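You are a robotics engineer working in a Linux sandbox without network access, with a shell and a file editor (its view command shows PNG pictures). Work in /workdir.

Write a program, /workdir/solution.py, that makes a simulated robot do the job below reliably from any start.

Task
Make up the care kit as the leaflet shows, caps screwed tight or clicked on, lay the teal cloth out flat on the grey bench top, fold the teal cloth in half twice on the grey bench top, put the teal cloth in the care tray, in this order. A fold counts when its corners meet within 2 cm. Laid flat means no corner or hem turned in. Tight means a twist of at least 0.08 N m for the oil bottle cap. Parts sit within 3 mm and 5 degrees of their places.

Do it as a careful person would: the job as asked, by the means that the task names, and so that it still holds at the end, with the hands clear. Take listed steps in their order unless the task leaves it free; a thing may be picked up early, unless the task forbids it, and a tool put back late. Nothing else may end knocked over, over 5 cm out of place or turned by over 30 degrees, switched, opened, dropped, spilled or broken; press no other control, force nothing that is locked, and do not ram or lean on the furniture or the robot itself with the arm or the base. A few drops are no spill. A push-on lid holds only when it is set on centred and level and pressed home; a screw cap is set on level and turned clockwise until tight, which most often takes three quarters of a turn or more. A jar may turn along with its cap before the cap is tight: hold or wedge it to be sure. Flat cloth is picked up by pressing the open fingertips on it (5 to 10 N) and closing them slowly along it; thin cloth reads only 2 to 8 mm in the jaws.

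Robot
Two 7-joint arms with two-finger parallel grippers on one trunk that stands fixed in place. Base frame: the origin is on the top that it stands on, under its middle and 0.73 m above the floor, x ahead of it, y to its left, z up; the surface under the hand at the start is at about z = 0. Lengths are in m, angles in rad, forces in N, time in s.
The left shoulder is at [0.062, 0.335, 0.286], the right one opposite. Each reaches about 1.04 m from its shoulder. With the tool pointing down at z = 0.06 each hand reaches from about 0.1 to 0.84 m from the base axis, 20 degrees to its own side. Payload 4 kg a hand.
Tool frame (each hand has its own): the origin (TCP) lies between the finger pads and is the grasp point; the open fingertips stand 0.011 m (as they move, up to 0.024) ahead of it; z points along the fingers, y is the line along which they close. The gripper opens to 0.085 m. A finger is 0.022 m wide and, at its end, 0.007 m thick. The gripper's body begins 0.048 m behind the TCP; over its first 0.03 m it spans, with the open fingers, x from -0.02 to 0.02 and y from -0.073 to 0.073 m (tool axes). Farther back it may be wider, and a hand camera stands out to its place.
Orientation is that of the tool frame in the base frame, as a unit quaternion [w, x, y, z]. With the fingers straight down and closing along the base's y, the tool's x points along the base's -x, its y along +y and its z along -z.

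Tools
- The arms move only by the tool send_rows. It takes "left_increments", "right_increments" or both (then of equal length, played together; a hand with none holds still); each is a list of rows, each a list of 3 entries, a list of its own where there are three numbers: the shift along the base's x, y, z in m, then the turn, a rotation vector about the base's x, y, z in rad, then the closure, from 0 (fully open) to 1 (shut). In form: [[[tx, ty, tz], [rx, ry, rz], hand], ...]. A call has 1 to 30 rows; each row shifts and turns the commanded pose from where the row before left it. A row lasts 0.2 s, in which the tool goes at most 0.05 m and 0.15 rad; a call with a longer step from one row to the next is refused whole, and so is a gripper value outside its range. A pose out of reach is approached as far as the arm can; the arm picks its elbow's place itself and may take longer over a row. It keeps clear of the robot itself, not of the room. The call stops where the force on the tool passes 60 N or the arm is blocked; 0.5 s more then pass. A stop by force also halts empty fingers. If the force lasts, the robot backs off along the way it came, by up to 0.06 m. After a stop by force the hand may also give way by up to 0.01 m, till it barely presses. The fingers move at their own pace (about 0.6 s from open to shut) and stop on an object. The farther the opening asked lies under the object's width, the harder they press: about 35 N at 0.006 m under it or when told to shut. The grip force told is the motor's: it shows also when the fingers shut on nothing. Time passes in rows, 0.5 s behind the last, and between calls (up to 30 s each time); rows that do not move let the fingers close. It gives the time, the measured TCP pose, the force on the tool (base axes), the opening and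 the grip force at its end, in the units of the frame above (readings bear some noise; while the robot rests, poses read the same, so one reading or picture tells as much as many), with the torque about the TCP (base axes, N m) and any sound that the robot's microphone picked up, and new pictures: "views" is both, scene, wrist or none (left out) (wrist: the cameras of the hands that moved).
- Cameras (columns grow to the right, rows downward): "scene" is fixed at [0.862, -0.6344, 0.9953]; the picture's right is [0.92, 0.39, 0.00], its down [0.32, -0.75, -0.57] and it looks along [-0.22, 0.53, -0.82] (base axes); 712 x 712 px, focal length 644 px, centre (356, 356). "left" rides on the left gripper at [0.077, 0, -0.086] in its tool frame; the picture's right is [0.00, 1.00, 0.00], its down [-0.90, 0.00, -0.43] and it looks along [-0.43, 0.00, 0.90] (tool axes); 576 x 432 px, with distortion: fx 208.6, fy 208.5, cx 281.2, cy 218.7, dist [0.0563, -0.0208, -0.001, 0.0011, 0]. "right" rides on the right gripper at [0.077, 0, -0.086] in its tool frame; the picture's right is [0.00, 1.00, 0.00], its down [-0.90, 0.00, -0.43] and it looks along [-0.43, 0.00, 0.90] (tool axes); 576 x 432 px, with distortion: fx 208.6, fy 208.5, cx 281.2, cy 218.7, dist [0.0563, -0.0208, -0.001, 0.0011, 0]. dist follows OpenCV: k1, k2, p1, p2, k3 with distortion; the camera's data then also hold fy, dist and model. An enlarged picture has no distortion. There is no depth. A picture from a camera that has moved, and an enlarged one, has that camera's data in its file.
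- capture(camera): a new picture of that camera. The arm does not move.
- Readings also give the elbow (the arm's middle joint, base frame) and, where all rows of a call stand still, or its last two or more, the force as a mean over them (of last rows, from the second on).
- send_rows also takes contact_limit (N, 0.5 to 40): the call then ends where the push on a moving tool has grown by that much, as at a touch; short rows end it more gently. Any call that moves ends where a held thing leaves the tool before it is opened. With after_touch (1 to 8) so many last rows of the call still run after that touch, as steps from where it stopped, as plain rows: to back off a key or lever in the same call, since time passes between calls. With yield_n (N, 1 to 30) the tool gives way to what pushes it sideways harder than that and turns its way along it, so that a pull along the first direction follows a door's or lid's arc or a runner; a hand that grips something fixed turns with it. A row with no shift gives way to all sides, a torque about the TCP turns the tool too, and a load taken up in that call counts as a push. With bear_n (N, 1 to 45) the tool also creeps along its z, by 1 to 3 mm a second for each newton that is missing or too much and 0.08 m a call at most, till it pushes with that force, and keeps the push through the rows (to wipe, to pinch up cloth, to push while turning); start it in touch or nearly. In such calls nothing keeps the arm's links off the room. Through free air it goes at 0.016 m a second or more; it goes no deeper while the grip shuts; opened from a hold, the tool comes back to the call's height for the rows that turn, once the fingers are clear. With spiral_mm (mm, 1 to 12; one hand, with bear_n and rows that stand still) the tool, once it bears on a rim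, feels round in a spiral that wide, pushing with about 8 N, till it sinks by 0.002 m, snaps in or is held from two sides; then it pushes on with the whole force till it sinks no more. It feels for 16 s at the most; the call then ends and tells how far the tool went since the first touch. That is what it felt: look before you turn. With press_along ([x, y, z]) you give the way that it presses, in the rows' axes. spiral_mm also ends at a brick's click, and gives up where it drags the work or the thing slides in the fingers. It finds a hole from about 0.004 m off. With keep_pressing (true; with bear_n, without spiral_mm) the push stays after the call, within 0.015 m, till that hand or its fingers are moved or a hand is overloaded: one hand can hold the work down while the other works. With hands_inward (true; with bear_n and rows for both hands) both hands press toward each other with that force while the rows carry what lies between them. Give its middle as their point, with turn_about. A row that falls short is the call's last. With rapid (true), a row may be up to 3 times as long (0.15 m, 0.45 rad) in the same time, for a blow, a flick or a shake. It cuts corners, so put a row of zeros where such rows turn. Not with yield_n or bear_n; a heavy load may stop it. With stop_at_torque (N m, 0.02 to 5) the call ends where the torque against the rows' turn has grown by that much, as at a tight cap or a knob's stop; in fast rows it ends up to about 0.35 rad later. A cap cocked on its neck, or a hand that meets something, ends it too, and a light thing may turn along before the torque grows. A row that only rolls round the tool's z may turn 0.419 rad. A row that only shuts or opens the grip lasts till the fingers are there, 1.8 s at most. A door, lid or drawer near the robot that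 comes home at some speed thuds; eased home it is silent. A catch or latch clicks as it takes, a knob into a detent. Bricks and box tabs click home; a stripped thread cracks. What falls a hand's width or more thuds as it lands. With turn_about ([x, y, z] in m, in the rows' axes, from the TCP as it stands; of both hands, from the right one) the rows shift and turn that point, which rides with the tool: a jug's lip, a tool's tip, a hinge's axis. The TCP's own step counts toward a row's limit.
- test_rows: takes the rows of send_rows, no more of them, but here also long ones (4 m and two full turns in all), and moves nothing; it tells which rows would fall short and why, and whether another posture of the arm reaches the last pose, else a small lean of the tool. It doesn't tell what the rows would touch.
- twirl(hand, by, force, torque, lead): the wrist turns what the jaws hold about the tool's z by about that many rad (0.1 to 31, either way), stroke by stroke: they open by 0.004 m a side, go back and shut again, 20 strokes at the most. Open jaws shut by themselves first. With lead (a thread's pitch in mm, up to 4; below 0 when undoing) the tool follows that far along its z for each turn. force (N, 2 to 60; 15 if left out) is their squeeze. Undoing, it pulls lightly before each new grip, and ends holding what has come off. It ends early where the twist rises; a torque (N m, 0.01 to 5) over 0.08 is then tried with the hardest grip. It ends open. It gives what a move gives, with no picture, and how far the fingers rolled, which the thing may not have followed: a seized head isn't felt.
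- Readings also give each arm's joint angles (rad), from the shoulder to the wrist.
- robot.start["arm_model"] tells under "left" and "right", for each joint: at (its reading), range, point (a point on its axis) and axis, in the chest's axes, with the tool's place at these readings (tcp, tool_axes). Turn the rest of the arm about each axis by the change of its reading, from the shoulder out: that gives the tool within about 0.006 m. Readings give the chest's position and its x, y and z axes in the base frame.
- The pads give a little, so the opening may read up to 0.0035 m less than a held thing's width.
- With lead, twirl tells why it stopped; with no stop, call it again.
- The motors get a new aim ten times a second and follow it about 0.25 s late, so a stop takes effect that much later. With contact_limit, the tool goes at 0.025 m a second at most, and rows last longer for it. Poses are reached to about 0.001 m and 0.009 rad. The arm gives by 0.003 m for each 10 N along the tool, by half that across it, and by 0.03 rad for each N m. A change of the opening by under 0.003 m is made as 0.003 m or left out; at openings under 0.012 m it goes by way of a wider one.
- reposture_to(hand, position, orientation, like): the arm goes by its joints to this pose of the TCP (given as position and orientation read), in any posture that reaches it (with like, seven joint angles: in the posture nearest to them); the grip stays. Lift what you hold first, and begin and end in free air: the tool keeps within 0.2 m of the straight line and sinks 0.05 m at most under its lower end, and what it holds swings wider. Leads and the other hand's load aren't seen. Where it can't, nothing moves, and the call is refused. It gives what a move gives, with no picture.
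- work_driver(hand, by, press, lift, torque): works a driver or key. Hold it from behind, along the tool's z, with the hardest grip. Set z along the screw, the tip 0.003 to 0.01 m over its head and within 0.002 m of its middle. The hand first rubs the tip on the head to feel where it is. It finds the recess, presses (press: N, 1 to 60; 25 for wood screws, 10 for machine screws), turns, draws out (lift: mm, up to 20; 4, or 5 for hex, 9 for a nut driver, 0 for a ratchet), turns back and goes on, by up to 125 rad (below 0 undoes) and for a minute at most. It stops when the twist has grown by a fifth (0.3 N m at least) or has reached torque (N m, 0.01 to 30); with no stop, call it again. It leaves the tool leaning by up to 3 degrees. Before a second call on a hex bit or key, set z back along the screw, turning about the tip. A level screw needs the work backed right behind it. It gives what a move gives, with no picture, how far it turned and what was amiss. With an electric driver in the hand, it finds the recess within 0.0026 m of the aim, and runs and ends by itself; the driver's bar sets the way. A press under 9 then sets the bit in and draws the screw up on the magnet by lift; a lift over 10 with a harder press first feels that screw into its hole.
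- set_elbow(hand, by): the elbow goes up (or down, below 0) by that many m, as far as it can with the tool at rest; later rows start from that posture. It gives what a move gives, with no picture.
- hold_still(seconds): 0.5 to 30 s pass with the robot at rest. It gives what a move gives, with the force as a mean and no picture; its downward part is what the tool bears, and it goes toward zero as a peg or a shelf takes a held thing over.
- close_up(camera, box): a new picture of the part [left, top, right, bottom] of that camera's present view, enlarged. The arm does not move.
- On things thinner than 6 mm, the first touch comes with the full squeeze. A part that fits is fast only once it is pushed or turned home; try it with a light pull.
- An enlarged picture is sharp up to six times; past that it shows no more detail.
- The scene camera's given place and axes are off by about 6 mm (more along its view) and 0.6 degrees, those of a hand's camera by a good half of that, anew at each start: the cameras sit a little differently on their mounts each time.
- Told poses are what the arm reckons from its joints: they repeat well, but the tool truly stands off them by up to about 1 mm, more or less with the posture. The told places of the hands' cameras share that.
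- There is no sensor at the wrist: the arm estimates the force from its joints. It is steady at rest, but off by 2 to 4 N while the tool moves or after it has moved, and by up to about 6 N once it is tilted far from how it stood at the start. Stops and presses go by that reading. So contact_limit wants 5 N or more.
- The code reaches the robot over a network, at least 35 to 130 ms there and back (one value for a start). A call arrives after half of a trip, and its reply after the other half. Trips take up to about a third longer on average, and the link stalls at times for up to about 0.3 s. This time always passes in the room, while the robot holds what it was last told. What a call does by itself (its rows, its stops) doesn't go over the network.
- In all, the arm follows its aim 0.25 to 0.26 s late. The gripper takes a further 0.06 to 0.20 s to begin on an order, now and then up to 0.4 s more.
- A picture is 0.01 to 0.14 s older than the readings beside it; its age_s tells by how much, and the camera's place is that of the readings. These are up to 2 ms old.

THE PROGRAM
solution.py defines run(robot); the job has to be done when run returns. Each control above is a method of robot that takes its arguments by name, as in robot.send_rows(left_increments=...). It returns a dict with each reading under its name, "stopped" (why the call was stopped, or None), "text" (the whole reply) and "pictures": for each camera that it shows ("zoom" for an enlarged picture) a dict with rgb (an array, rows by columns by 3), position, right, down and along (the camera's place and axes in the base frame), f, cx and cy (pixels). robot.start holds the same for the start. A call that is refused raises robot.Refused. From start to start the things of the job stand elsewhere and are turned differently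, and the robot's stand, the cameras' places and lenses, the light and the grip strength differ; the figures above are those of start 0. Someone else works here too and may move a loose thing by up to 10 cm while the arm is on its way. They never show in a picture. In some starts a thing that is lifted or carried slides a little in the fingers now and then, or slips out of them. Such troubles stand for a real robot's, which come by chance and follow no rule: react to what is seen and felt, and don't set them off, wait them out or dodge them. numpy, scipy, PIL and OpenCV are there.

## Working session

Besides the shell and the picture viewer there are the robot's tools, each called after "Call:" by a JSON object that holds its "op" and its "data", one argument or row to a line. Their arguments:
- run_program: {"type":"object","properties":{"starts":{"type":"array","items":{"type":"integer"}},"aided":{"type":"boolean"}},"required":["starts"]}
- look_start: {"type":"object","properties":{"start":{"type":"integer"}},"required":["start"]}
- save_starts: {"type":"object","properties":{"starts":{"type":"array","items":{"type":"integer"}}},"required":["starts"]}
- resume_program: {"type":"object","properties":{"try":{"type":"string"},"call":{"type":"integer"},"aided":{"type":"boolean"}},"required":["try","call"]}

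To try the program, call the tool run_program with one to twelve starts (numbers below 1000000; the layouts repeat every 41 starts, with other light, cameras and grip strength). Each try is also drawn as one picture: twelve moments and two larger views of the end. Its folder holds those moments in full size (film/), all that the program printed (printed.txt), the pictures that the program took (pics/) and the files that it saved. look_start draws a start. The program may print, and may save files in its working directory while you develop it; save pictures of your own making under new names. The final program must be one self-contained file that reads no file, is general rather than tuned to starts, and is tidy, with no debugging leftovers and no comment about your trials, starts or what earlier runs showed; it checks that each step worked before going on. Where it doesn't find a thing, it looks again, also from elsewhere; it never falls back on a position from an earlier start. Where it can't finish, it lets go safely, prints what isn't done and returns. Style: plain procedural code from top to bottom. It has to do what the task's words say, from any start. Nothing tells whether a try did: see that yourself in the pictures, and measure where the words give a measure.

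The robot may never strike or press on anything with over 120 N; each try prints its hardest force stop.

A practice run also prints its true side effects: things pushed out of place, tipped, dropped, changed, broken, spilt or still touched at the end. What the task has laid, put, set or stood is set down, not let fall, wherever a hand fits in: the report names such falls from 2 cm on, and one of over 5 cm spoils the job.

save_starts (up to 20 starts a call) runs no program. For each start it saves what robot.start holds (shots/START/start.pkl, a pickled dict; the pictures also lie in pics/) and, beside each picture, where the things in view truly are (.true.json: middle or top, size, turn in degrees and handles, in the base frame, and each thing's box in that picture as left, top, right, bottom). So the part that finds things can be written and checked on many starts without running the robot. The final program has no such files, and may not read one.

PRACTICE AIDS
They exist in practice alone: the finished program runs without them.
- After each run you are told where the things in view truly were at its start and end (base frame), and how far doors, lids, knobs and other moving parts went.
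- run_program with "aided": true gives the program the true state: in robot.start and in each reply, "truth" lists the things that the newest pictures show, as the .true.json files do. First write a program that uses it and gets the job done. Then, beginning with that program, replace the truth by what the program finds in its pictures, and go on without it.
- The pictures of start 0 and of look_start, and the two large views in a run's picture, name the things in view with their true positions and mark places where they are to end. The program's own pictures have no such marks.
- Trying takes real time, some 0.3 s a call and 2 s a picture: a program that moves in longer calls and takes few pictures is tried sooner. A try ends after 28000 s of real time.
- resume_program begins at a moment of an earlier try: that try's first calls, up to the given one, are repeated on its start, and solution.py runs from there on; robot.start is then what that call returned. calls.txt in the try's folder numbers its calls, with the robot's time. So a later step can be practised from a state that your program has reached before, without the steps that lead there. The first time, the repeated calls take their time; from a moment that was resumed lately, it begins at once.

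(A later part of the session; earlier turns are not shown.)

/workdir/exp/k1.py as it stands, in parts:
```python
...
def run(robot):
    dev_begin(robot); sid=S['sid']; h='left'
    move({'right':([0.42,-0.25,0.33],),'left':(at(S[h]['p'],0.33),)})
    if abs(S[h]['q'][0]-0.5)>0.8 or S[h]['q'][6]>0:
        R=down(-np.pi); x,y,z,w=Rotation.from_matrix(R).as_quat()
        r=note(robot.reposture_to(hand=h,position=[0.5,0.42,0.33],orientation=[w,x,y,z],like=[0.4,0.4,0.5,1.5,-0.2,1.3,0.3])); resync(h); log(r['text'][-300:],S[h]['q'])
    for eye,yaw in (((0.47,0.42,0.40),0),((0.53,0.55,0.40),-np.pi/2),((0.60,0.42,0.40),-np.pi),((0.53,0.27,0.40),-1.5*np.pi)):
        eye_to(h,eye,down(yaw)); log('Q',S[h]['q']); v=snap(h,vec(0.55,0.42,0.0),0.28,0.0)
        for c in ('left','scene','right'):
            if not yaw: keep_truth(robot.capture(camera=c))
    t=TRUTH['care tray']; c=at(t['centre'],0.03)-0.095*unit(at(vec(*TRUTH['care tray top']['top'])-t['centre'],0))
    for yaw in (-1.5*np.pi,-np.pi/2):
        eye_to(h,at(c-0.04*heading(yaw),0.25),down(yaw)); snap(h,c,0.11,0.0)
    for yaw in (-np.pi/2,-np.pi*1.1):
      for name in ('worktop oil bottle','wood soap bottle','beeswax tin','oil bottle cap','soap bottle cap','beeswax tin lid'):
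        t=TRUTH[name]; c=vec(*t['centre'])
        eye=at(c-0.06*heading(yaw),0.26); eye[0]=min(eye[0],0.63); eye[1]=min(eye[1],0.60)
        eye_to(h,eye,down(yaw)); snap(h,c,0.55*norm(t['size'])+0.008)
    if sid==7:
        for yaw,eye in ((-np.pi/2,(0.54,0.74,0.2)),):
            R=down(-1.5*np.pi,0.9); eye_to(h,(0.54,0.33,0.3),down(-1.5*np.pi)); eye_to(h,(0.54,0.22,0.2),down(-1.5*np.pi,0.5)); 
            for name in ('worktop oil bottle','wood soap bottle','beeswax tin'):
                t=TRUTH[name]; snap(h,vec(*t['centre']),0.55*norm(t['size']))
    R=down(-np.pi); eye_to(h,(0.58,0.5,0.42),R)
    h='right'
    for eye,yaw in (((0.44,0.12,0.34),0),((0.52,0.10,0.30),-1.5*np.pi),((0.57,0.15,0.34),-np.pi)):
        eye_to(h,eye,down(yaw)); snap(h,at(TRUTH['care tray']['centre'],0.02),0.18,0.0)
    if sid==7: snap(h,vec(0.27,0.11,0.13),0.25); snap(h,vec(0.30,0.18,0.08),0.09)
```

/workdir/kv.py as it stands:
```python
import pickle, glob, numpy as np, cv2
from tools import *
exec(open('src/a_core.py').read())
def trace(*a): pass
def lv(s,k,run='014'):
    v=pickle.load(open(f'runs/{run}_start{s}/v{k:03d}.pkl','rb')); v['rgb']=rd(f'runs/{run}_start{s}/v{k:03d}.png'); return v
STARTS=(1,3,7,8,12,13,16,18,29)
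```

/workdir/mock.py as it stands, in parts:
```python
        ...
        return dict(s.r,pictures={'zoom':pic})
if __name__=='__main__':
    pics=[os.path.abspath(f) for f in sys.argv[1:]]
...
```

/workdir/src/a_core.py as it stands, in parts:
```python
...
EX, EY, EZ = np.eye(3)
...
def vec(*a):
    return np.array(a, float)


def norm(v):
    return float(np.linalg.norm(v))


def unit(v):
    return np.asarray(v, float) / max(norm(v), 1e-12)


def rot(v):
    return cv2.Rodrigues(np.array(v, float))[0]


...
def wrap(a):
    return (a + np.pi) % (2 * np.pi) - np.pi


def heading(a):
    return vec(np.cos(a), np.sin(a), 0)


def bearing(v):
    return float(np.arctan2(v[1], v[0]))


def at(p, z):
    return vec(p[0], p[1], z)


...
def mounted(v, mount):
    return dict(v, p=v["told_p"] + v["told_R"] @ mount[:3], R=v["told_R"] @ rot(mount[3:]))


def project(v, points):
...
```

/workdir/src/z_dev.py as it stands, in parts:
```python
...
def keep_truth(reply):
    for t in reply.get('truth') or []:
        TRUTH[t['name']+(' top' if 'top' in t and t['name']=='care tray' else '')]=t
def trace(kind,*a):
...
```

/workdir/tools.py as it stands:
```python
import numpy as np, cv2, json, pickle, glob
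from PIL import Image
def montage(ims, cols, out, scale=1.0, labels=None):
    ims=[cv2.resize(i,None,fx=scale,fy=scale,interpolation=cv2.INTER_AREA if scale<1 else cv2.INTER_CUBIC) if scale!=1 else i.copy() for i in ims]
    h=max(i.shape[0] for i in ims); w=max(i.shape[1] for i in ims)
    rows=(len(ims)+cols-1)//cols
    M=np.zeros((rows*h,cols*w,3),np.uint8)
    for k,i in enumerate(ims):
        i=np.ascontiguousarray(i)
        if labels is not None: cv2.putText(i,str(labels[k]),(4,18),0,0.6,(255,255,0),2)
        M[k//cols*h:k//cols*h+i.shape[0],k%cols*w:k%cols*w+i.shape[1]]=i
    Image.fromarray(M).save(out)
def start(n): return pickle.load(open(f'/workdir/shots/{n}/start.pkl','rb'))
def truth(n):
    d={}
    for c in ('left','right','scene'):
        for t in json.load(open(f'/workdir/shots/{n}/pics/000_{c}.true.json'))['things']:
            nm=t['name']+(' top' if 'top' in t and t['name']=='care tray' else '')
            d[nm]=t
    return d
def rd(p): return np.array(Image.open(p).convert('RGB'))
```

View /workdir/tmp/m.png

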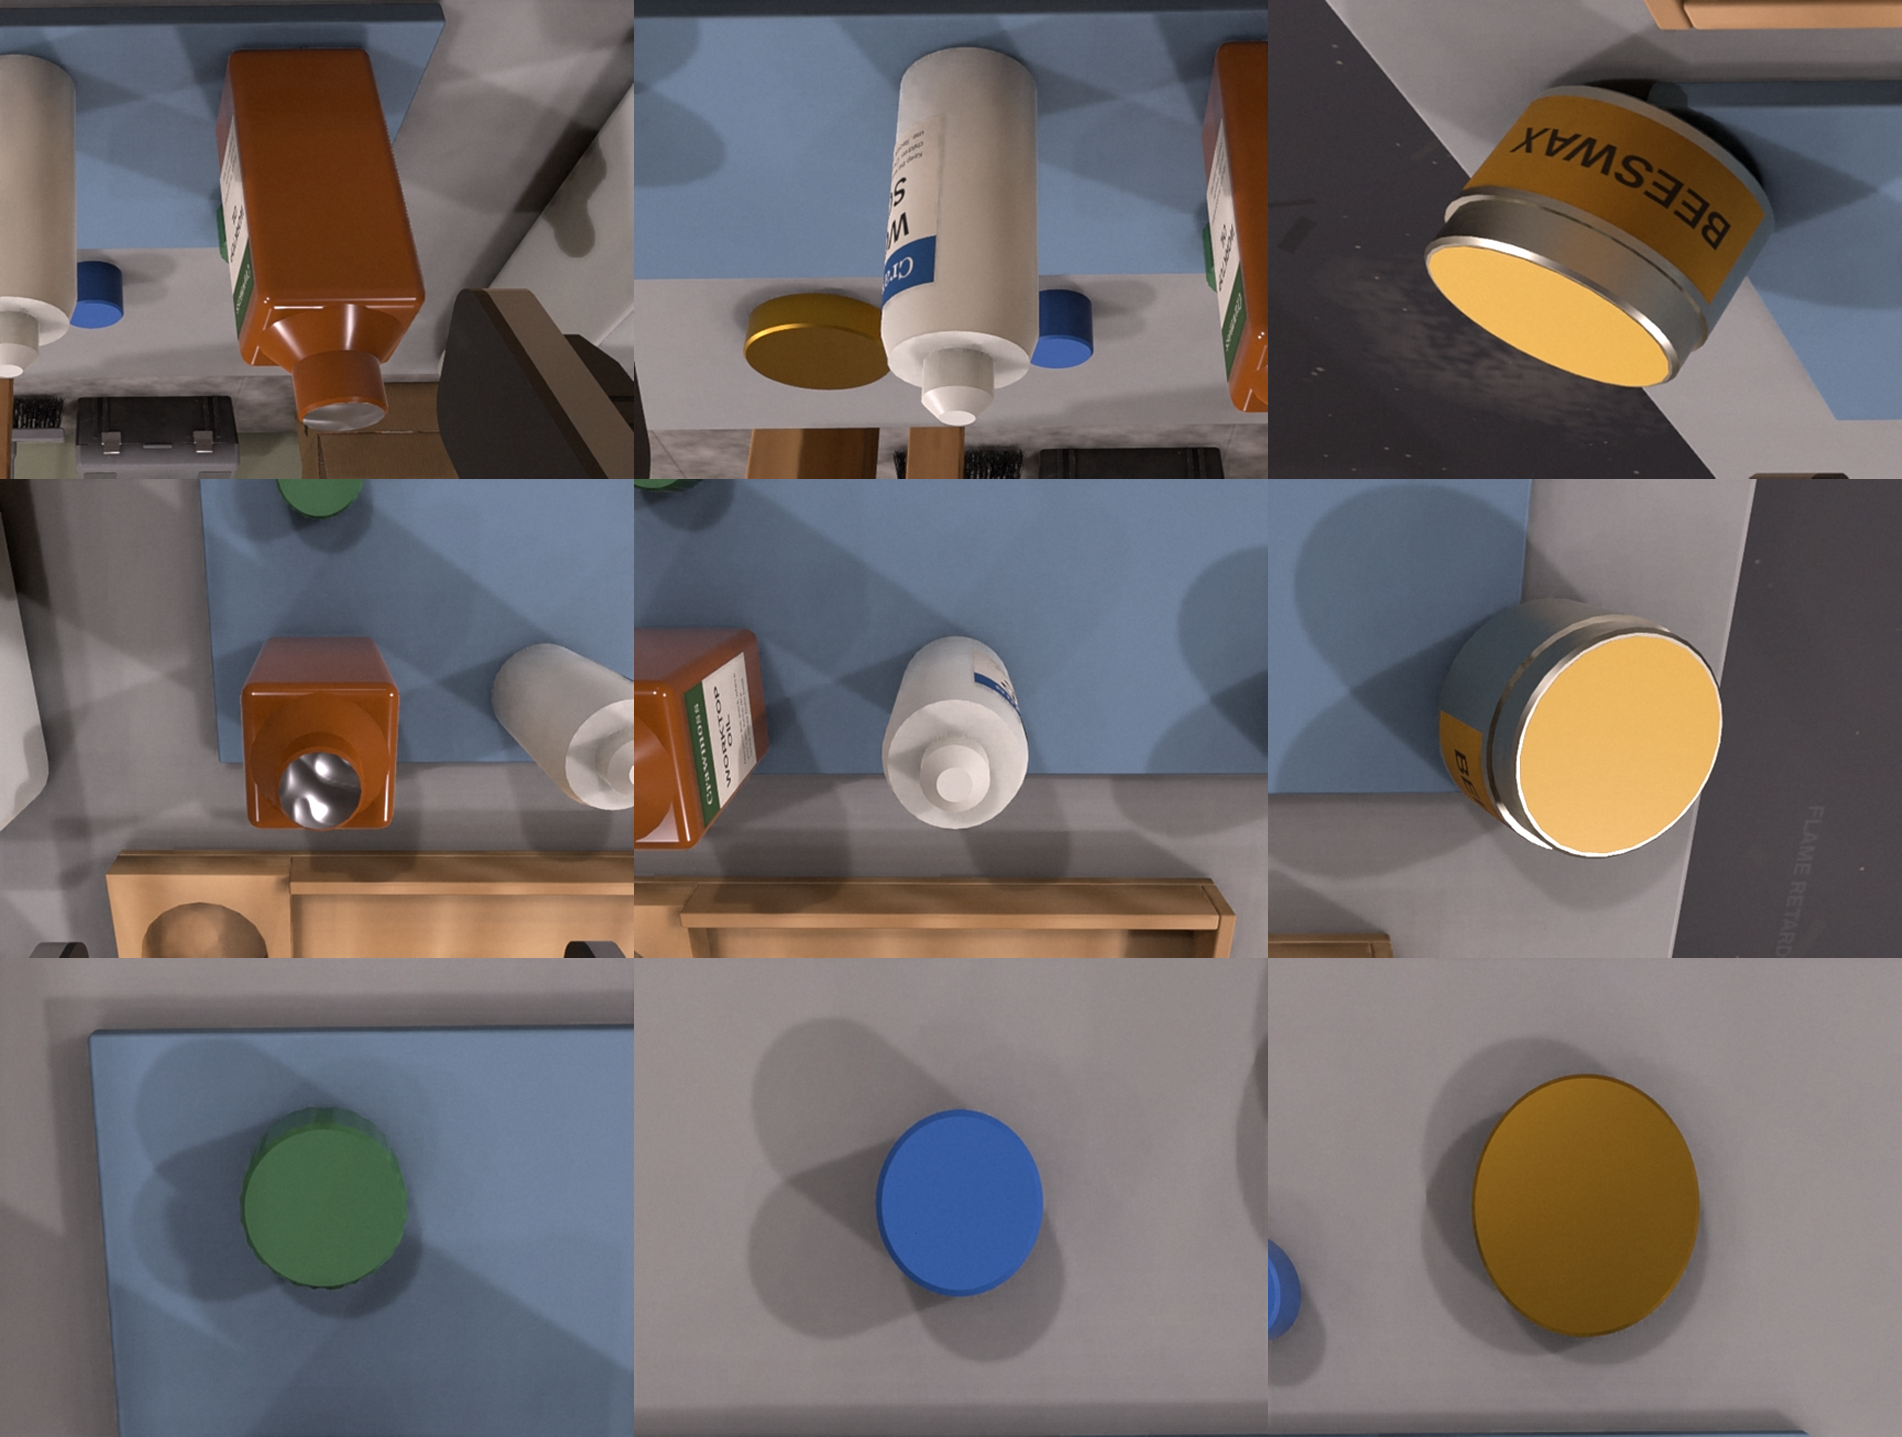

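```bash
cd /workdir && cat > src/b_sight.py <<'E'


# ---------------------------------------------------------------- fitting shapes to pictures

def rings(*levels, square=0.0):
    """The corners of a convex piece, from (height, radius) pairs in mm; square pushes each quarter outward."""
    a = (np.arange(48) + 0.5) * np.pi / 24
    x, y = np.cos(a), np.sin(a)
    return np.vstack([np.column_stack([r * x + square * np.sign(x), r * y + square * np.sign(y), z + 0 * a])
                      for z, r in levels]) / 1000


def along_loop(points, way, step):
    """Points at even steps round a closed loop, measured along its image "way"; gives their segments too."""
    run = np.r_[0, np.cumsum(np.linalg.norm(np.roll(way, -1, 0) - way, axis=1))]
    place = np.interp(np.arange(step / 2, run[-1], step), run, np.arange(len(run)))
    k = place.astype(int) % len(points)
    return points[k] + (place % 1)[:, None] * (np.roll(points, -1, 0) - points)[k], k


def hull_in(v, points):
    """The outline of a convex piece in a picture: its corners' numbers, their pixels and the outward normals."""
    uv = project(v, points)
    order = cv2.convexHull(uv.astype(np.float32), returnPoints=False)[:, 0]
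    sides = np.roll(uv[order], -1, 0) - uv[order]
    return order, uv[order], sides[:, ::-1] * (1, -1) / (np.linalg.norm(sides, axis=1)[:, None] + 1e-9)


def covered(pixels, hull, margin):
    _, uv, normals = hull
    return (pixels @ normals.T - (uv * normals).sum(1)).max(1) < margin


def silhouette(pieces, c, R, v):
    """Points of a thing's outline in its own frame, with the outward normals in the picture."""
    hulls = [hull_in(v, c + piece @ R.T) for piece in pieces]
    step = max(2.0, 0.0015 * v["f"] / norm(c - v["p"]))
    points, normals = [], []
    for piece, hull in zip(pieces, hulls):
        P, k = along_loop(piece[hull[0]], hull[1], step)
        keep = np.ones(len(P), bool)
        for other in hulls:
            if other is not hull and np.ptp(piece[:, 2]) > 0:
                keep &= ~covered(project(v, c + P @ R.T), other, 0.2)
        points.append(P[keep])
        normals.append(hull[2][k][keep])
    return np.vstack(points), np.vstack(normals)


def sample(image, uv):
    return cv2.remap(image, uv.astype(np.float32), None, cv2.INTER_LINEAR, borderMode=cv2.BORDER_REPLICATE)


def in_picture(v, uv, margin=3):
    return ((uv > margin) & (uv < vec(*v["rgb"].shape[1::-1]) - margin - 1)).all(-1)


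def smooth(v):
    if "smooth" not in v:
        v["smooth"] = cv2.GaussianBlur(v["rgb"].astype(np.float32), (0, 0), 0.7)
    return v["smooth"]


def nearest_edges(image, uv, normals, reach):
    """Looks across each pixel for a strong edge nearby; gives the way to it and how clear it is, from 0 to 1."""
    step = max(0.5, reach / 16)
    offsets = np.arange(-int(reach / step) - 3, int(reach / step) + 4) * step
    line = sample(image, uv[:, None] + offsets[:, None] * normals[:, None])
    if line.ndim == 2:
        change = np.maximum(line[:, :-4] - line[:, 4:], 0)
    else:
        jump = line[:, :-4] - line[:, 4:]
        change = np.linalg.norm(jump - 0.5 * jump.mean(2, keepdims=True), axis=2)
    before, here, after = change[:, :-2], change[:, 1:-1], change[:, 2:]
    merit = np.sqrt(here) * ((here >= before) & (here >= after)) * (1 - 0.6 * (offsets[3:-3] / reach) ** 2)
    k = (np.arange(len(uv)), merit.argmax(1))
    shift = 0.5 * (before - after)[k] / np.minimum((before - 2 * here + after)[k], -1e-6)
    return offsets[3:-3][k[1]] + step * np.clip(shift, -1, 1), np.clip((here[k] - 3) / 12, 0, 1) * (merit[k] > 0)


def fit(edges, c, R, views, reaches, loose, image=smooth, mount=None):
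    """Moves a thing from the pose c, R till its edges lie on those of the pictures.

    reaches: how far to look in each round. loose: how far the pose may stray, along and about its own axes.
    With mount, the camera's place on the hand is fitted too. Gives the pose, the share of the edges seen, the mount.
    """
    spans = np.r_[loose, [] if mount is None else [0.004] * 3 + [0.007] * 3]
    x = np.r_[np.zeros(6), [] if mount is None else mount] / spans

    def state(x):
        x = x * spans
        return c + R @ x[:3], R @ rot(x[3:6]), views if mount is None else [mounted(v, x[6:]) for v in views]

    def gaps(x):
        c1, R1, posed = state(x)
        return np.concatenate([((project(posed[k], c1 + P @ R1.T) - goal) * normals).sum(1)
                               for k, P, normals, goal, _, _ in matches])

    for reach in reaches:
        c1, R1, posed = state(x)
        matches = []
        for k, v in enumerate(posed):
            P, normals = edges(c1, R1, v)
            uv = project(v, c1 + P @ R1.T)
            keep = in_picture(v, uv) & ((c1 + P @ R1.T - v["p"]) @ v["R"][:, 2] > 0.03)
            if keep.sum() > 5:
                pixels = max(2.0, reach * v["f"] / ((c1 - v["p"]) @ v["R"][:, 2]))
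                way, clear = nearest_edges(image(views[k]), uv[keep], normals[keep], pixels)
                matches.append((k, P[keep], normals[keep], uv[keep] + way[:, None] * normals[keep], clear, pixels / 4 + 0 * way))
        if not matches:
            return c, R, 0.0, mount
        clear, scale = (np.concatenate([m[i] for m in matches]) for i in (4, 5))
        r = gaps(x)
        J = np.column_stack([(gaps(x + 1e-3 * e) - r) / 1e-3 for e in np.eye(len(x))])
        change = 0 * x
        for _ in range(5):
            w = 0.2 * clear / scale ** 2 / (1 + ((r + J @ change) / scale) ** 2)
            change = -np.linalg.solve(J.T * w @ J + np.eye(len(x)), J.T @ (w * r) + x)
        x = x + change
    seen = float(np.mean(clear * (abs(gaps(x)) < 1.5 * scale)))
    return state(x)[:2] + (seen, None if mount is None else (x * spans)[6:])
E
cat > tmp/t1.py <<'E'
exec(open('kv.py').read()); exec(open('src/b_sight.py').read())
G=dict(w=99,l=135,blk=59,zb=25,zw=30,t=6,py=97,x0=64.5,h0=21.7,x1=5.5,r1=18.7,x2=-57.5,r2=27.7)
def tray_model(G):
    # frame: x along the pocket row, y toward the pockets
    L=[]
    def seg(a,b,z,out,depth):
        a,b=vec(*a,z),vec(*b,z); n=int(max(1,round(norm(b-a)/3))) if FIX is None else FIX[len(L)]
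        L.append(np.array([np.r_[(a+(b-a)*(k+.5)/n)/1000,unit(b-a),out,0,depth/1000] for k in range(n)]))
    w,l,blk,zb,zw,t=[G[k] for k in ('w','l','blk','zb','zw','t')]
    for s in (-1,1):
        seg((s*w,-l+2),(s*w,blk-3),zw,(s,0),zw); seg((s*(w-t),-l+t+2),(s*(w-t),blk-3),zw,(-s,0),zw-6); seg((s*w,blk+4),(s*w,l-2),zb,(s,0),zb)
        x,y,h=G['x0']*SG,G['py'],G['h0']
        seg((x+s*h,y-h+1),(x+s*h,y+h-1),zb,(-s,0),19); seg((x-h+1,y+s*h),(x+h-1,y+s*h),zb,(0,-s),19)
    seg((-w+2,-l),(w-2,-l),zw,(0,-1),zw); seg((-w+t+2,-l+t),(w-t-2,-l+t),zw,(0,1),zw-6); seg((-w+2,l),(w-2,l),zb,(0,1),zb); seg((-w+t+2,blk),(w-t-2,blk),zb,(0,-1),zb-6)
    for x,r,n in ((G['x1']*SG,G['r1'],40),(G['x2']*SG,G['r2'],60)):
        L.append(np.array([np.r_[(vec(x,G['py'],zb)+r*heading(a))/1000,heading(a+np.pi/2),-heading(a),.019] for a in np.arange(n)*2*np.pi/n]))
    return np.vstack(L),[len(l) for l in L]
FIX=None; SG=-1
M,FIX=tray_model(G)
def tray_sel(M,c,R,v):
    P=c+M[:,:3]@R.T; uv=project(v,P); t=project(v,P+1e-3*M[:,3:6]@R.T)-uv
    n=t[:,::-1]*(1,-1)/np.linalg.norm(t,axis=1)[:,None]
    face=((v['p']-P)*(M[:,6:9]@R.T)).sum(1)>0
    wide=abs(((project(v,P-M[:,9:]*EZ)-uv)*n).sum(1))
    return ~face|(wide>5),n
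def tray_edges(c,R,v):
    k,n=tray_sel(M,c,R,v); return M[k,:3],n[k]
def draw(v,edges,c,R,img=None,col=(0,255,0)):
    img=v['rgb'].copy() if img is None else img
    P,n=edges(c,R,v)
    for u in project(v,c+P@R.T):
        if in_picture(v,u): img[int(round(u[1])),int(round(u[0]))]=col
    return img
if __name__=='__main__':
  ims=[]; out={}
  for s in STARTS:
    V=[lv(s,k) for k in range(1,7)]; T=V[-1]['truth']; c=at(T['care tray']['centre'],0)
    d=unit(c-at(T['care tray top']['top'],0)); yaw=np.radians(T['care tray']['yaw']); yaw=min((yaw,yaw+np.pi),key=lambda a:-heading(a+np.pi/2)@d)
    c1,R1,seen,m=fit(tray_edges,c,rot(EZ*yaw),V,(.006,.004,.003,.002,.001,.001,.0005),[.01,.01,.001,1e-4,1e-4,.05],mount=np.zeros(6))
    print(s,np.round(1000*(c1-c),1),round(np.degrees(wrap(bearing(R1[:,0])-yaw)),2),round(seen,2),np.round(1000*m,1))
    out[s]=(c1,R1,m)
    if s in(7,8): ims+=[draw(mounted(v,m),tray_edges,c1,R1) for v in (V[0],V[2],V[4])]
  pickle.dump(out,open('tmp/tray.pkl','wb'))
  montage(ims,3,'tmp/m.png',1.1)
E
time python3 tmp/t1.py
```

```text
1 [-1.  -0.  -0.1] 0.04 0.84 [ 0.5  0.5  1.6  1.  -6.3  6.1]
3 [0.6 0.3 0.3] -0.2 0.92 [-0.9 -1.2  5.2  0.5  2.5 -2.9]
7 [ 0.6 -0.5  0.1] -0.34 0.93 [-1.2  1.7  1.4 -1.  -3.1  5.7]
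8 [-0.6 -0.4 -0. ] 0.05 0.92 [ 0.6 -1.2  0.9  1.4 -2.9  6.8]
12 [-2.  -0.8  0.2] 0.42 0.87 [ 0.1 -4.3 -1.2 -2.9  2.9 -3.9]
13 [ 0.7 -0.8  0.5] -0.41 0.92 [ 0.2 -0.8  5.   4.4 -2.7  0.8]
16 [-0.3 -0.9  0.3] -0.35 0.92 [-3.6 -1.8  2.6  1.5 -3.8 10.7]
18 [-1.5  1.  -0.2] 0.33 0.93 [ 2.7  1.4 -1.7 -7.1 -2.1  3. ]
29 [-0.3 -0.3  0.1] -0.13 0.89 [-0.2 -0.4  2.4  1.7  2.2  0.4]
real	0m2.288s
user	0m2.358s
sys	0m0.079s
```

View /workdir/tmp/m.png

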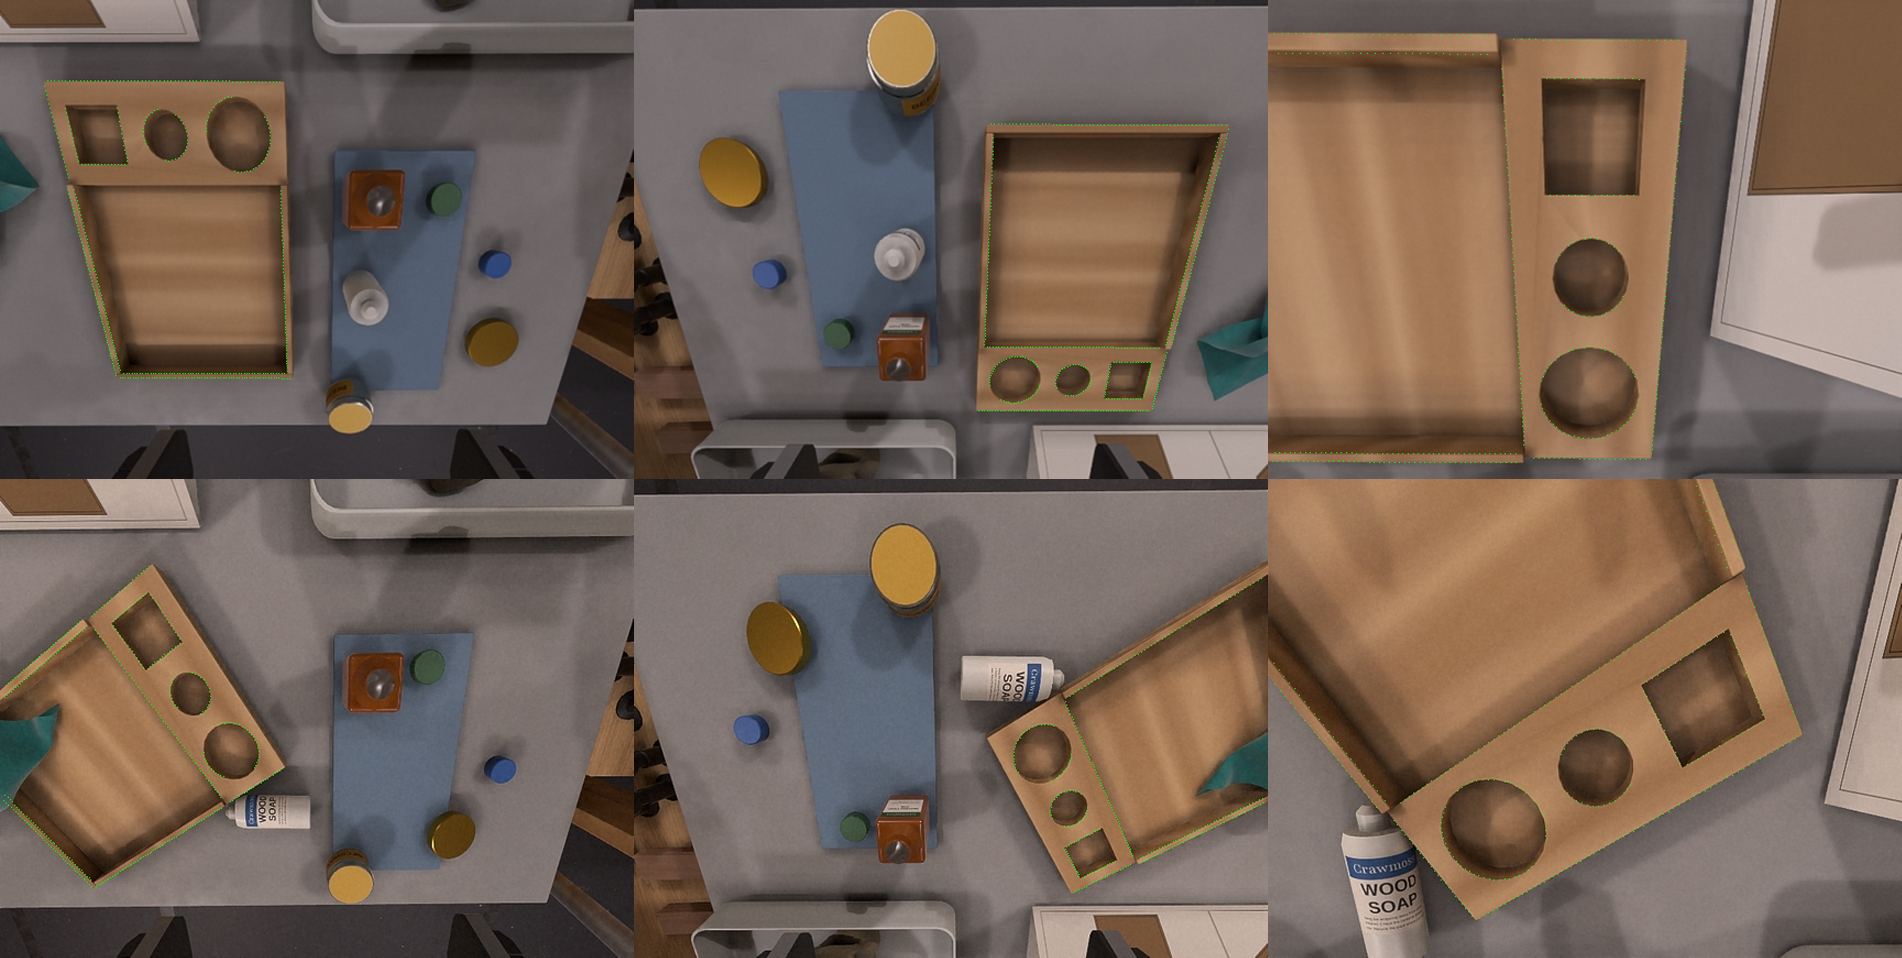

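```bash
cd /workdir && cat > tmp/t2.py <<'E'
__name__='x'
exec(open('tmp/t1.py').read())
out=pickle.load(open('tmp/tray.pkl','rb'))
keys=['blk','zb','t','py','x0','h0','x1','r1','x2','r2','w','l','zw']
VV={s:[lv(s,k) for k in range(1,7)] for s in STARTS}
for it in range(4):
    M,_=tray_model(G); A=np.zeros((len(keys),)*2); b=np.zeros(len(keys)); rs=[]
    dM=[(tray_model(dict(G,**{k:G[k]+.01}))[0]-M)[:,:3]/.01 for k in keys]
    for s in STARTS:
        c,R,m=out[s]
        c,R,seen,m=fit(tray_edges,at(c,0),rot(EZ*bearing(R[:,0])),VV[s],(.002,.001,.001,.0005),[.01,.01,.001,1e-4,1e-4,.05],mount=m); out[s]=c,R,m
        per=[]
        for v0 in VV[s]:
            v=mounted(v0,m)
            c1,R1,seen,_=fit(tray_edges,c,R,[v],(.001,.0005),[.002,.002,.002,.004,.004,.004])
            per.append(np.round(1000*(c1+R1@vec(0,.097,.025)-c-R@vec(0,.097,.025)),1).tolist())
            k,n=tray_sel(M,c1,R1,v); uv=project(v,c1+M[:,:3]@R1.T); k&=in_picture(v,uv)
            way,clear=nearest_edges(smooth(v0),uv[k],n[k],2.0)
            J=[((project(v,c1+(M[k,:3]+d[k]*.01)@R1.T)-uv[k])*n[k]).sum(1)/.01 for d in dM]
            J2=[((project(v,c1+e*1e-5+M[k,:3]@R1.T)-uv[k])*n[k]).sum(1)/.01 for e in np.eye(3)]+[((project(v,c1+M[k,:3]@(rot(e*1e-4)@R1).T)-uv[k])*n[k]).sum(1)/.01 for e in np.eye(3)]
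            J=np.array(J+J2).T; w=clear/(1+(way/.3)**2); H=J.T*w@J; g=J.T@(w*way); n0=len(keys); H[n0:,n0:]+=np.eye(6)*.5
            A+=H[:n0,:n0]-H[:n0,n0:]@np.linalg.solve(H[n0:,n0:],H[n0:,:n0]); b+=g[:n0]-H[:n0,n0:]@np.linalg.solve(H[n0:,n0:],g[n0:]); rs.append(way[clear>.5])
        if it==3: print(s,per,np.round(1000*m,1))
    A[-3:,-3:]+=np.diag([0,1e7,1e7])
    d=np.linalg.solve(A,b)
    for k,x in zip(keys,d): G[k]+=x
    print({k:round(G[k],2) for k in keys},np.median(abs(np.concatenate(rs))))
pickle.dump(out,open('tmp/tray.pkl','wb'))
E
time python3 tmp/t2.py
```

```text
{'blk': np.float64(59.17), 'zb': np.float64(24.46), 't': np.float64(5.68), 'py': np.float64(97.04), 'x0': np.float64(64.22), 'h0': np.float64(21.7), 'x1': np.float64(5.14), 'r1': np.float64(18.69), 'x2': np.float64(-57.88), 'r2': np.float64(27.67), 'w': np.float64(98.93), 'l': np.float64(135.0), 'zw': np.float64(30.0)} 0.1649806797504425
{'blk': np.float64(59.21), 'zb': np.float64(24.37), 't': np.float64(5.61), 'py': np.float64(97.05), 'x0': np.float64(64.17), 'h0': np.float64(21.7), 'x1': np.float64(5.07), 'r1': np.float64(18.68), 'x2': np.float64(-57.96), 'r2': np.float64(27.66), 'w': np.float64(98.91), 'l': np.float64(135.0), 'zw': np.float64(30.0)} 0.08336226642131805
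{'blk': np.float64(59.22), 'zb': np.float64(24.36), 't': np.float64(5.59), 'py': np.float64(97.06), 'x0': np.float64(64.16), 'h0': np.float64(21.7), 'x1': np.float64(5.06), 'r1': np.float64(18.68), 'x2': np.float64(-57.98), 'r2': np.float64(27.65), 'w': np.float64(98.9), 'l': np.float64(135.0), 'zw': np.float64(30.0)} 0.07805455848574638
1 [[0.8, -0.1, -0.5], [-0.0, -0.1, -0.1], [0.0, -0.1, -0.1], [0.4, -0.5, -0.5], [-0.1, 0.2, 0.1], [-0.1, 0.1, -0.3]] [ 0.5  0.5  1.6  1.3 -6.2  6.4]
3 [[0.1, -0.0, -0.0], [-0.4, 0.2, -0.0], [0.1, -0.1, -0.2], [-0.0, 0.1, -0.3], [-0.0, 0.0, -0.1], [-0.0, 0.1, -0.0]] [-1.  -1.3  5.2  0.3  2.6 -3.3]
7 [[0.1, 0.0, 0.0], [0.1, 0.2, -0.4], [0.0, 0.0, -0.3], [-0.2, 0.1, -0.0], [0.0, -0.1, 0.5], [-0.0, -0.1, 0.0]] [-1.3  1.6  1.6 -0.9 -2.6  4.7]
8 [[0.1, 0.0, -0.0], [0.2, 0.3, -0.0], [-0.3, 0.1, -0.4], [-0.1, 0.3, 0.2], [0.0, -0.2, 0.4], [0.0, -0.0, -0.0]] [ 0.8 -1.4  1.2  1.6 -3.4  7.2]
12 [[0.1, -0.9, -1.1], [-0.1, 0.2, 0.1], [0.2, -0.4, -0.2], [0.1, 0.1, -0.1], [-0.1, 0.3, -0.8], [-0.0, 0.1, -0.4]] [-0.1 -4.  -1.  -1.9  2.9 -2.4]
13 [[0.1, 0.4, -0.1], [-0.2, 0.2, 0.1], [0.0, -0.0, 0.1], [0.0, 0.2, 0.2], [0.0, -0.1, 0.1], [0.0, -0.0, 0.2]] [ 0.2 -1.1  5.3  3.9 -2.8  1.2]
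16 [[-0.2, -0.4, -0.3], [-0.2, -0.1, -0.1], [0.0, -0.2, -0.4], [-0.2, 0.1, -0.0], [0.1, 0.0, -0.2], [0.1, 0.1, -0.3]] [-3.7 -1.9  2.7  1.3 -3.5 10. ]
18 [[-0.0, -0.1, 0.1], [-0.1, -0.2, -0.1], [0.2, -0.4, -0.4], [-0.1, 0.0, -0.2], [0.0, 0.1, -0.0], [0.0, 0.1, 0.0]] [ 2.7  1.3 -1.6 -7.  -1.9  2.1]
29 [[0.3, 0.2, 0.1], [-0.3, 0.4, 0.3], [0.1, 0.1, 0.0], [-0.0, -0.1, 0.3], [0.1, -0.1, 0.1], [-0.0, -0.0, -0.0]] [-0.2 -0.7  2.5  0.8  1.8  1.4]
{'blk': np.float64(59.22), 'zb': np.float64(24.36), 't': np.float64(5.59), 'py': np.float64(97.06), 'x0': np.float64(64.16), 'h0': np.float64(21.69), 'x1': np.float64(5.06), 'r1': np.float64(18.67), 'x2': np.float64(-57.98), 'r2': np.float64(27.65), 'w': np.float64(98.9), 'l': np.float64(135.0), 'zw': np.float64(30.0)} 0.07762516289949417
real	0m3.179s
user	0m3.272s
sys	0m0.092s
```

```bash
cd /workdir
cat > tmp/t3.py <<'E'
__name__='x'
exec(open('tmp/t1.py').read())
out=pickle.load(open('tmp/tray.pkl','rb'))
NAMES=dict(oil='worktop oil bottle',soap='wood soap bottle',tin='beeswax tin',oilcap='oil bottle cap',soapcap='soap bottle cap',lid='beeswax tin lid')
PG=dict(oil=dict(half=21,rr=2.5,zt=82,rc=19,zn=93,rn=11.5,H=105),
 soap=dict(r=18,zs=72,zt=78,rt=16,rn=8,zn=87,rp=4,H=92),
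 tin=dict(r=27,zs=29,rc=25.5,H=40,rw=24),
 oilcap=dict(r=14.3,H=17,ch=.7),soapcap=dict(r=13,H=19,ch=1),lid=dict(r=27.5,H=13,ch=1))
def build(name,g):
    from types import SimpleNamespace as NS
    g=NS(**g)
    if name=='oil':
        q=g.rr; return [rings((0,.01),(.3*q,.7*q),(q,q),(g.zt-q,q),(g.zt-.3*q,.7*q),(g.zt,.01),square=g.half-q),rings((g.zt,g.rc),(g.zn,g.rn)),rings((g.zn,g.rn),(g.H,g.rn))]
    if name=='soap': return [rings((0,g.r-1),(1,g.r),(g.zs,g.r),(g.zt,g.rt)),rings((g.zt,g.rn),(g.zn,g.rn),(g.H,g.rp))]
    if name=='tin': return [rings((0,g.r-.7),(.7,g.r),(g.zs-.7,g.r),(g.zs,g.r-.7)),rings((g.zs,g.rc),(g.H-.7,g.rc),(g.H,g.rc-.7)),rings((g.H,g.rw))]
    return [rings((0,g.r),(g.H-g.ch,g.r),(g.H,g.r-g.ch))]
def views_for(s,i,name):
    ks=[1,2,3,4,7+i,13+i]+([19+i] if s==7 and i<3 else [])
    return [mounted(lv(s,k),out[s][2]) for k in ks]
if 1:
  poses={}; ims=[]
  for i,name in enumerate(NAMES):
    g=PG[name]; VV={s:views_for(s,i,name) for s in STARTS}
    for it in range(6):
        pieces=build(name,g); keys=list(g); A=np.eye(len(keys))*3; b=np.zeros(len(keys))
        edges=lambda c,R,v: silhouette(pieces,c,R,v)
        dP=[build(name,dict(g,**{k:g[k]+.05})) for k in keys]
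        for s in STARTS:
            V=VV[s]; T=V[-1]['truth'][NAMES[name]]
            if it==0:
                best=None; tilt=np.radians(T['tilt'])
                for a in (np.arange(12)*np.pi/6 if tilt>0.03 else [0]):
                  for yw in ([np.radians(T['yaw'])] if tilt<.03 or name!='oil' else [a,a+.4,a+.8,a+1.2]):
                    R=rot(heading(a)*tilt)@rot(EZ*yw); c=vec(*T['centre'])-R[:,2]*g['H']/2000
                    r=fit(edges,c,R,V,(.004,.003,.002,.001),[.004]*3+[.15,.15,.1 if name=='oil' else 1e-4])
                    if best is None or r[2]>best[2]: best=r
                poses[s,name]=best[:2]
            c,R=poses[s,name]
            flat=T['tilt']==0
            if flat: R=rot(EZ*bearing(R[:,0])); c=at(c,(0.008 if T['foot_top_z'][0]>.004 else 0)+out[s][0][2])
            loose=[.004,.004,1e-4,1e-3,1e-3] if flat else [.004]*3+[.15,.15]
            loose=loose+[.1 if name=='oil' else 1e-4]
            c,R,seen,_=fit(edges,c,R,V,(.002,.001,.001,.0005),loose); poses[s,name]=c,R
            if it==5: print('  ',s,name,np.round(1000*(c+R[:,2]*g['H']/2000-T['centre']),1),round(np.degrees(np.arccos(R[2,2])),1),T['tilt'],round(seen,2))
            Js=[];ws=[];ys=[]
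            for v in V:
                P,n=edges(c,R,v); uv=project(v,c+P@R.T); k=in_picture(v,uv); P,n,uv=P[k],n[k],uv[k]
                if len(P)<5: continue
                px=v['f']/((c-v['p'])@v['R'][:,2])/1000
                way,clear=nearest_edges(smooth(v),uv,n,max(2,px*(2.0 if it<3 else 1)))
                def sd(pcs):
                    D=[]
                    for pc in pcs:
                        _,u,nn=hull_in(v,c+pc@R.T); D.append((uv@nn.T-(u*nn).sum(1)).max(1))
                    return np.array(D)
                D0=sd(pieces); own=abs(D0).argmin(0); idx=(own,np.arange(len(uv)))
                J=[-(sd(d)[idx]-D0[idx])/.05 for d in dP]
                J+=[((project(v,c+R@e*1e-2*l+P@R.T)-uv)*n).sum(1)/.01 for e,l in zip(np.eye(3),loose[:3])]+[((project(v,c+P@(R@rot(e*1e-2*l)).T)-uv)*n).sum(1)/.01 for e,l in zip(np.eye(3),loose[3:])]
                Js.append(np.array(J).T/px); ys.append(way/px); ws.append(clear/(1+(way/px/(1 if it<3 else .3))**2)*min(px,3))
            J,y,w=np.vstack(Js),np.concatenate(ys),np.concatenate(ws); H=J.T*w@J; gg=J.T@(w*y); n0=len(keys); H[n0:,n0:]+=np.eye(6)
            A+=H[:n0,:n0]-H[:n0,n0:]@np.linalg.solve(H[n0:,n0:],H[n0:,:n0]); b+=gg[:n0]-H[:n0,n0:]@np.linalg.solve(H[n0:,n0:],gg[n0:])
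        for k,x in zip(keys,np.linalg.solve(A,b)): g[k]+=float(x)
    print(name,{k:round(x,2) for k,x in g.items()})
    pieces=build(name,g)
    ims+=[draw(v,edges,*poses[7,name]) for v in VV[7][-1:]]+[draw(VV[s][4],edges,*poses[s,name]) for s in (29,)]
  pickle.dump((PG,poses),open('tmp/parts.pkl','wb'))
  montage(ims,4,'tmp/m.png',0.85)
E
time python3 tmp/t3.py
```

```text
   1 oil [-1.3  0.1  0.2] 49.3 50 0.63
   3 oil [ 0.7  0.3 -0.1] 0.1 0 0.85
   7 oil [ 0.7 -0.6 -0.2] 0.1 0 0.69
   8 oil [-1.  -0.5 -0.3] 0.1 0 0.78
   12 oil [-1.8 -0.8 -0.3] 0.0 0 0.73
   13 oil [ 0.2 -1.   0.1] 0.1 0 0.73
   16 oil [-0.4 -0.7 -0.1] 0.1 0 0.69
   18 oil [-1.2  0.1 -0.6] 0.0 0 0.79
   29 oil [ 0.5 -0.9  1. ] 39.3 40 0.67
oil {'half': 20.85, 'rr': 3.95, 'zt': 84.89, 'rc': 17.74, 'zn': 93.23, 'rn': 10.69, 'H': 105.2}
   1 soap [-0.7  0.6  0.1] 0.1 0 0.68
   3 soap [0.9 0.4 0.4] 0.0 0 0.89
   7 soap [ 0.4 -0.6  0.5] 0.0 0 0.74
   8 soap [-1.2 -0.7 -0.4] 90.4 90 0.82
   12 soap [-1.6 -0.6  0.5] 0.0 0 0.84
   13 soap [ 0.3 -1.   0.8] 0.0 0 0.93
   16 soap [ 0.1 -0.7  0.4] 91.0 90 0.81
   18 soap [-1.3  0.2 -0.1] 0.0 0 0.82
   29 soap [-0.1 -0.3  0.6] 0.0 0 0.77
soap {'r': 18.01, 'zs': 72.4, 'zt': 79.3, 'rt': 16.13, 'rn': 8.04, 'zn': 88.41, 'rp': 4.14, 'H': 92.47}
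   1 tin [-0.9  0.4 -0.2] 0.0 0 0.51
   3 tin [1.3 0.7 1.6] 13.2 15 0.55
   7 tin [ 1.1 -1.3  1.6] 12.0 14 0.49
   8 tin [-0.8 -0.3 -0.2] 0.1 0 0.61
   12 tin [-1.9 -0.7  2. ] 13.2 14 0.43
   13 tin [ 0.3 -1.   0.4] 0.0 0 0.72
   16 tin [ 1.  -1.5  1.7] 10.6 13 0.57
   18 tin [-1.2  0.4 -0.4] 0.0 0 0.66
   29 tin [ 0.2 -0.3  0.1] 0.0 0 0.57
tin {'r': 27.11, 'zs': 26.33, 'rc': 24.39, 'H': 39.83, 'rw': 24.15}
   1 oilcap [-0.9  0.8 -1.4] 24.2 24 0.6
   3 oilcap [ 0.7  0.4 -0.4] 0.0 0 0.62
   7 oilcap [ 0.5 -0.1 -0.6] 0.0 0 0.61
   8 oilcap [-1.3 -0.3 -0.7] 0.0 0 0.65
   12 oilcap [-1.6 -1.3 -0.6] 0.0 0 0.6
   13 oilcap [ 0.8 -1.6  1.5] 26.4 28 0.76
   16 oilcap [-0.3 -1.  -0.5] 0.0 0 0.55
   18 oilcap [-1.6  0.2 -0.5] 19.1 19 0.73
   29 oilcap [ 0.2 -0.6  0.8] 23.4 25 0.69
oilcap {'r': 14.33, 'H': 16.49, 'ch': 0.1}
   1 soapcap [-1.1  0.7 -0.8] 0.0 0 0.65
   3 soapcap [ 1.3  0.8 -0.4] 0.0 0 0.77
   7 soapcap [ 0.4 -1.  -0.5] 0.0 0 0.75
   8 soapcap [-1.1 -0.2 -0.6] 0.0 0 0.81
   12 soapcap [-1.8 -0.9 -0.5] 0.0 0 0.89
   13 soapcap [ 0.1 -1.  -0.1] 0.0 0 0.73
   16 soapcap [-0.2 -1.  -0.4] 0.0 0 0.84
   18 soapcap [-1.2 -0.1 -0.9] 0.0 0 0.78
   29 soapcap [-0.2 -1.   0.9] 89.1 90 0.77
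soapcap {'r': 13.01, 'H': 18.66, 'ch': 0.39}
   1 lid [-1.   0.7 -0.4] 0.0 0 0.59
   3 lid [0.9 0.6 0.4] 15.8 15 0.78
   7 lid [ 0.8 -0.4 -0.1] 0.0 0 0.79
   8 lid [-1.3 -0.6  0.7] 14.7 15 0.67
   12 lid [-2.5 -1.3 -0.1] 0.0 0 0.56
   13 lid [ 0.7 -1.4  1.9] 10.6 11 0.78
   16 lid [ 0.  -1.3  0. ] 0.0 0 0.72
   18 lid [-1.5  0.3 -0.5] 0.0 0 0.63
   29 lid [ 0.4 -0.6  0.3] 10.0 10 0.71
lid {'r': 27.17, 'H': 13.48, 'ch': 0.2}
real	0m16.826s
user	0m16.844s
sys	0m0.112s
```

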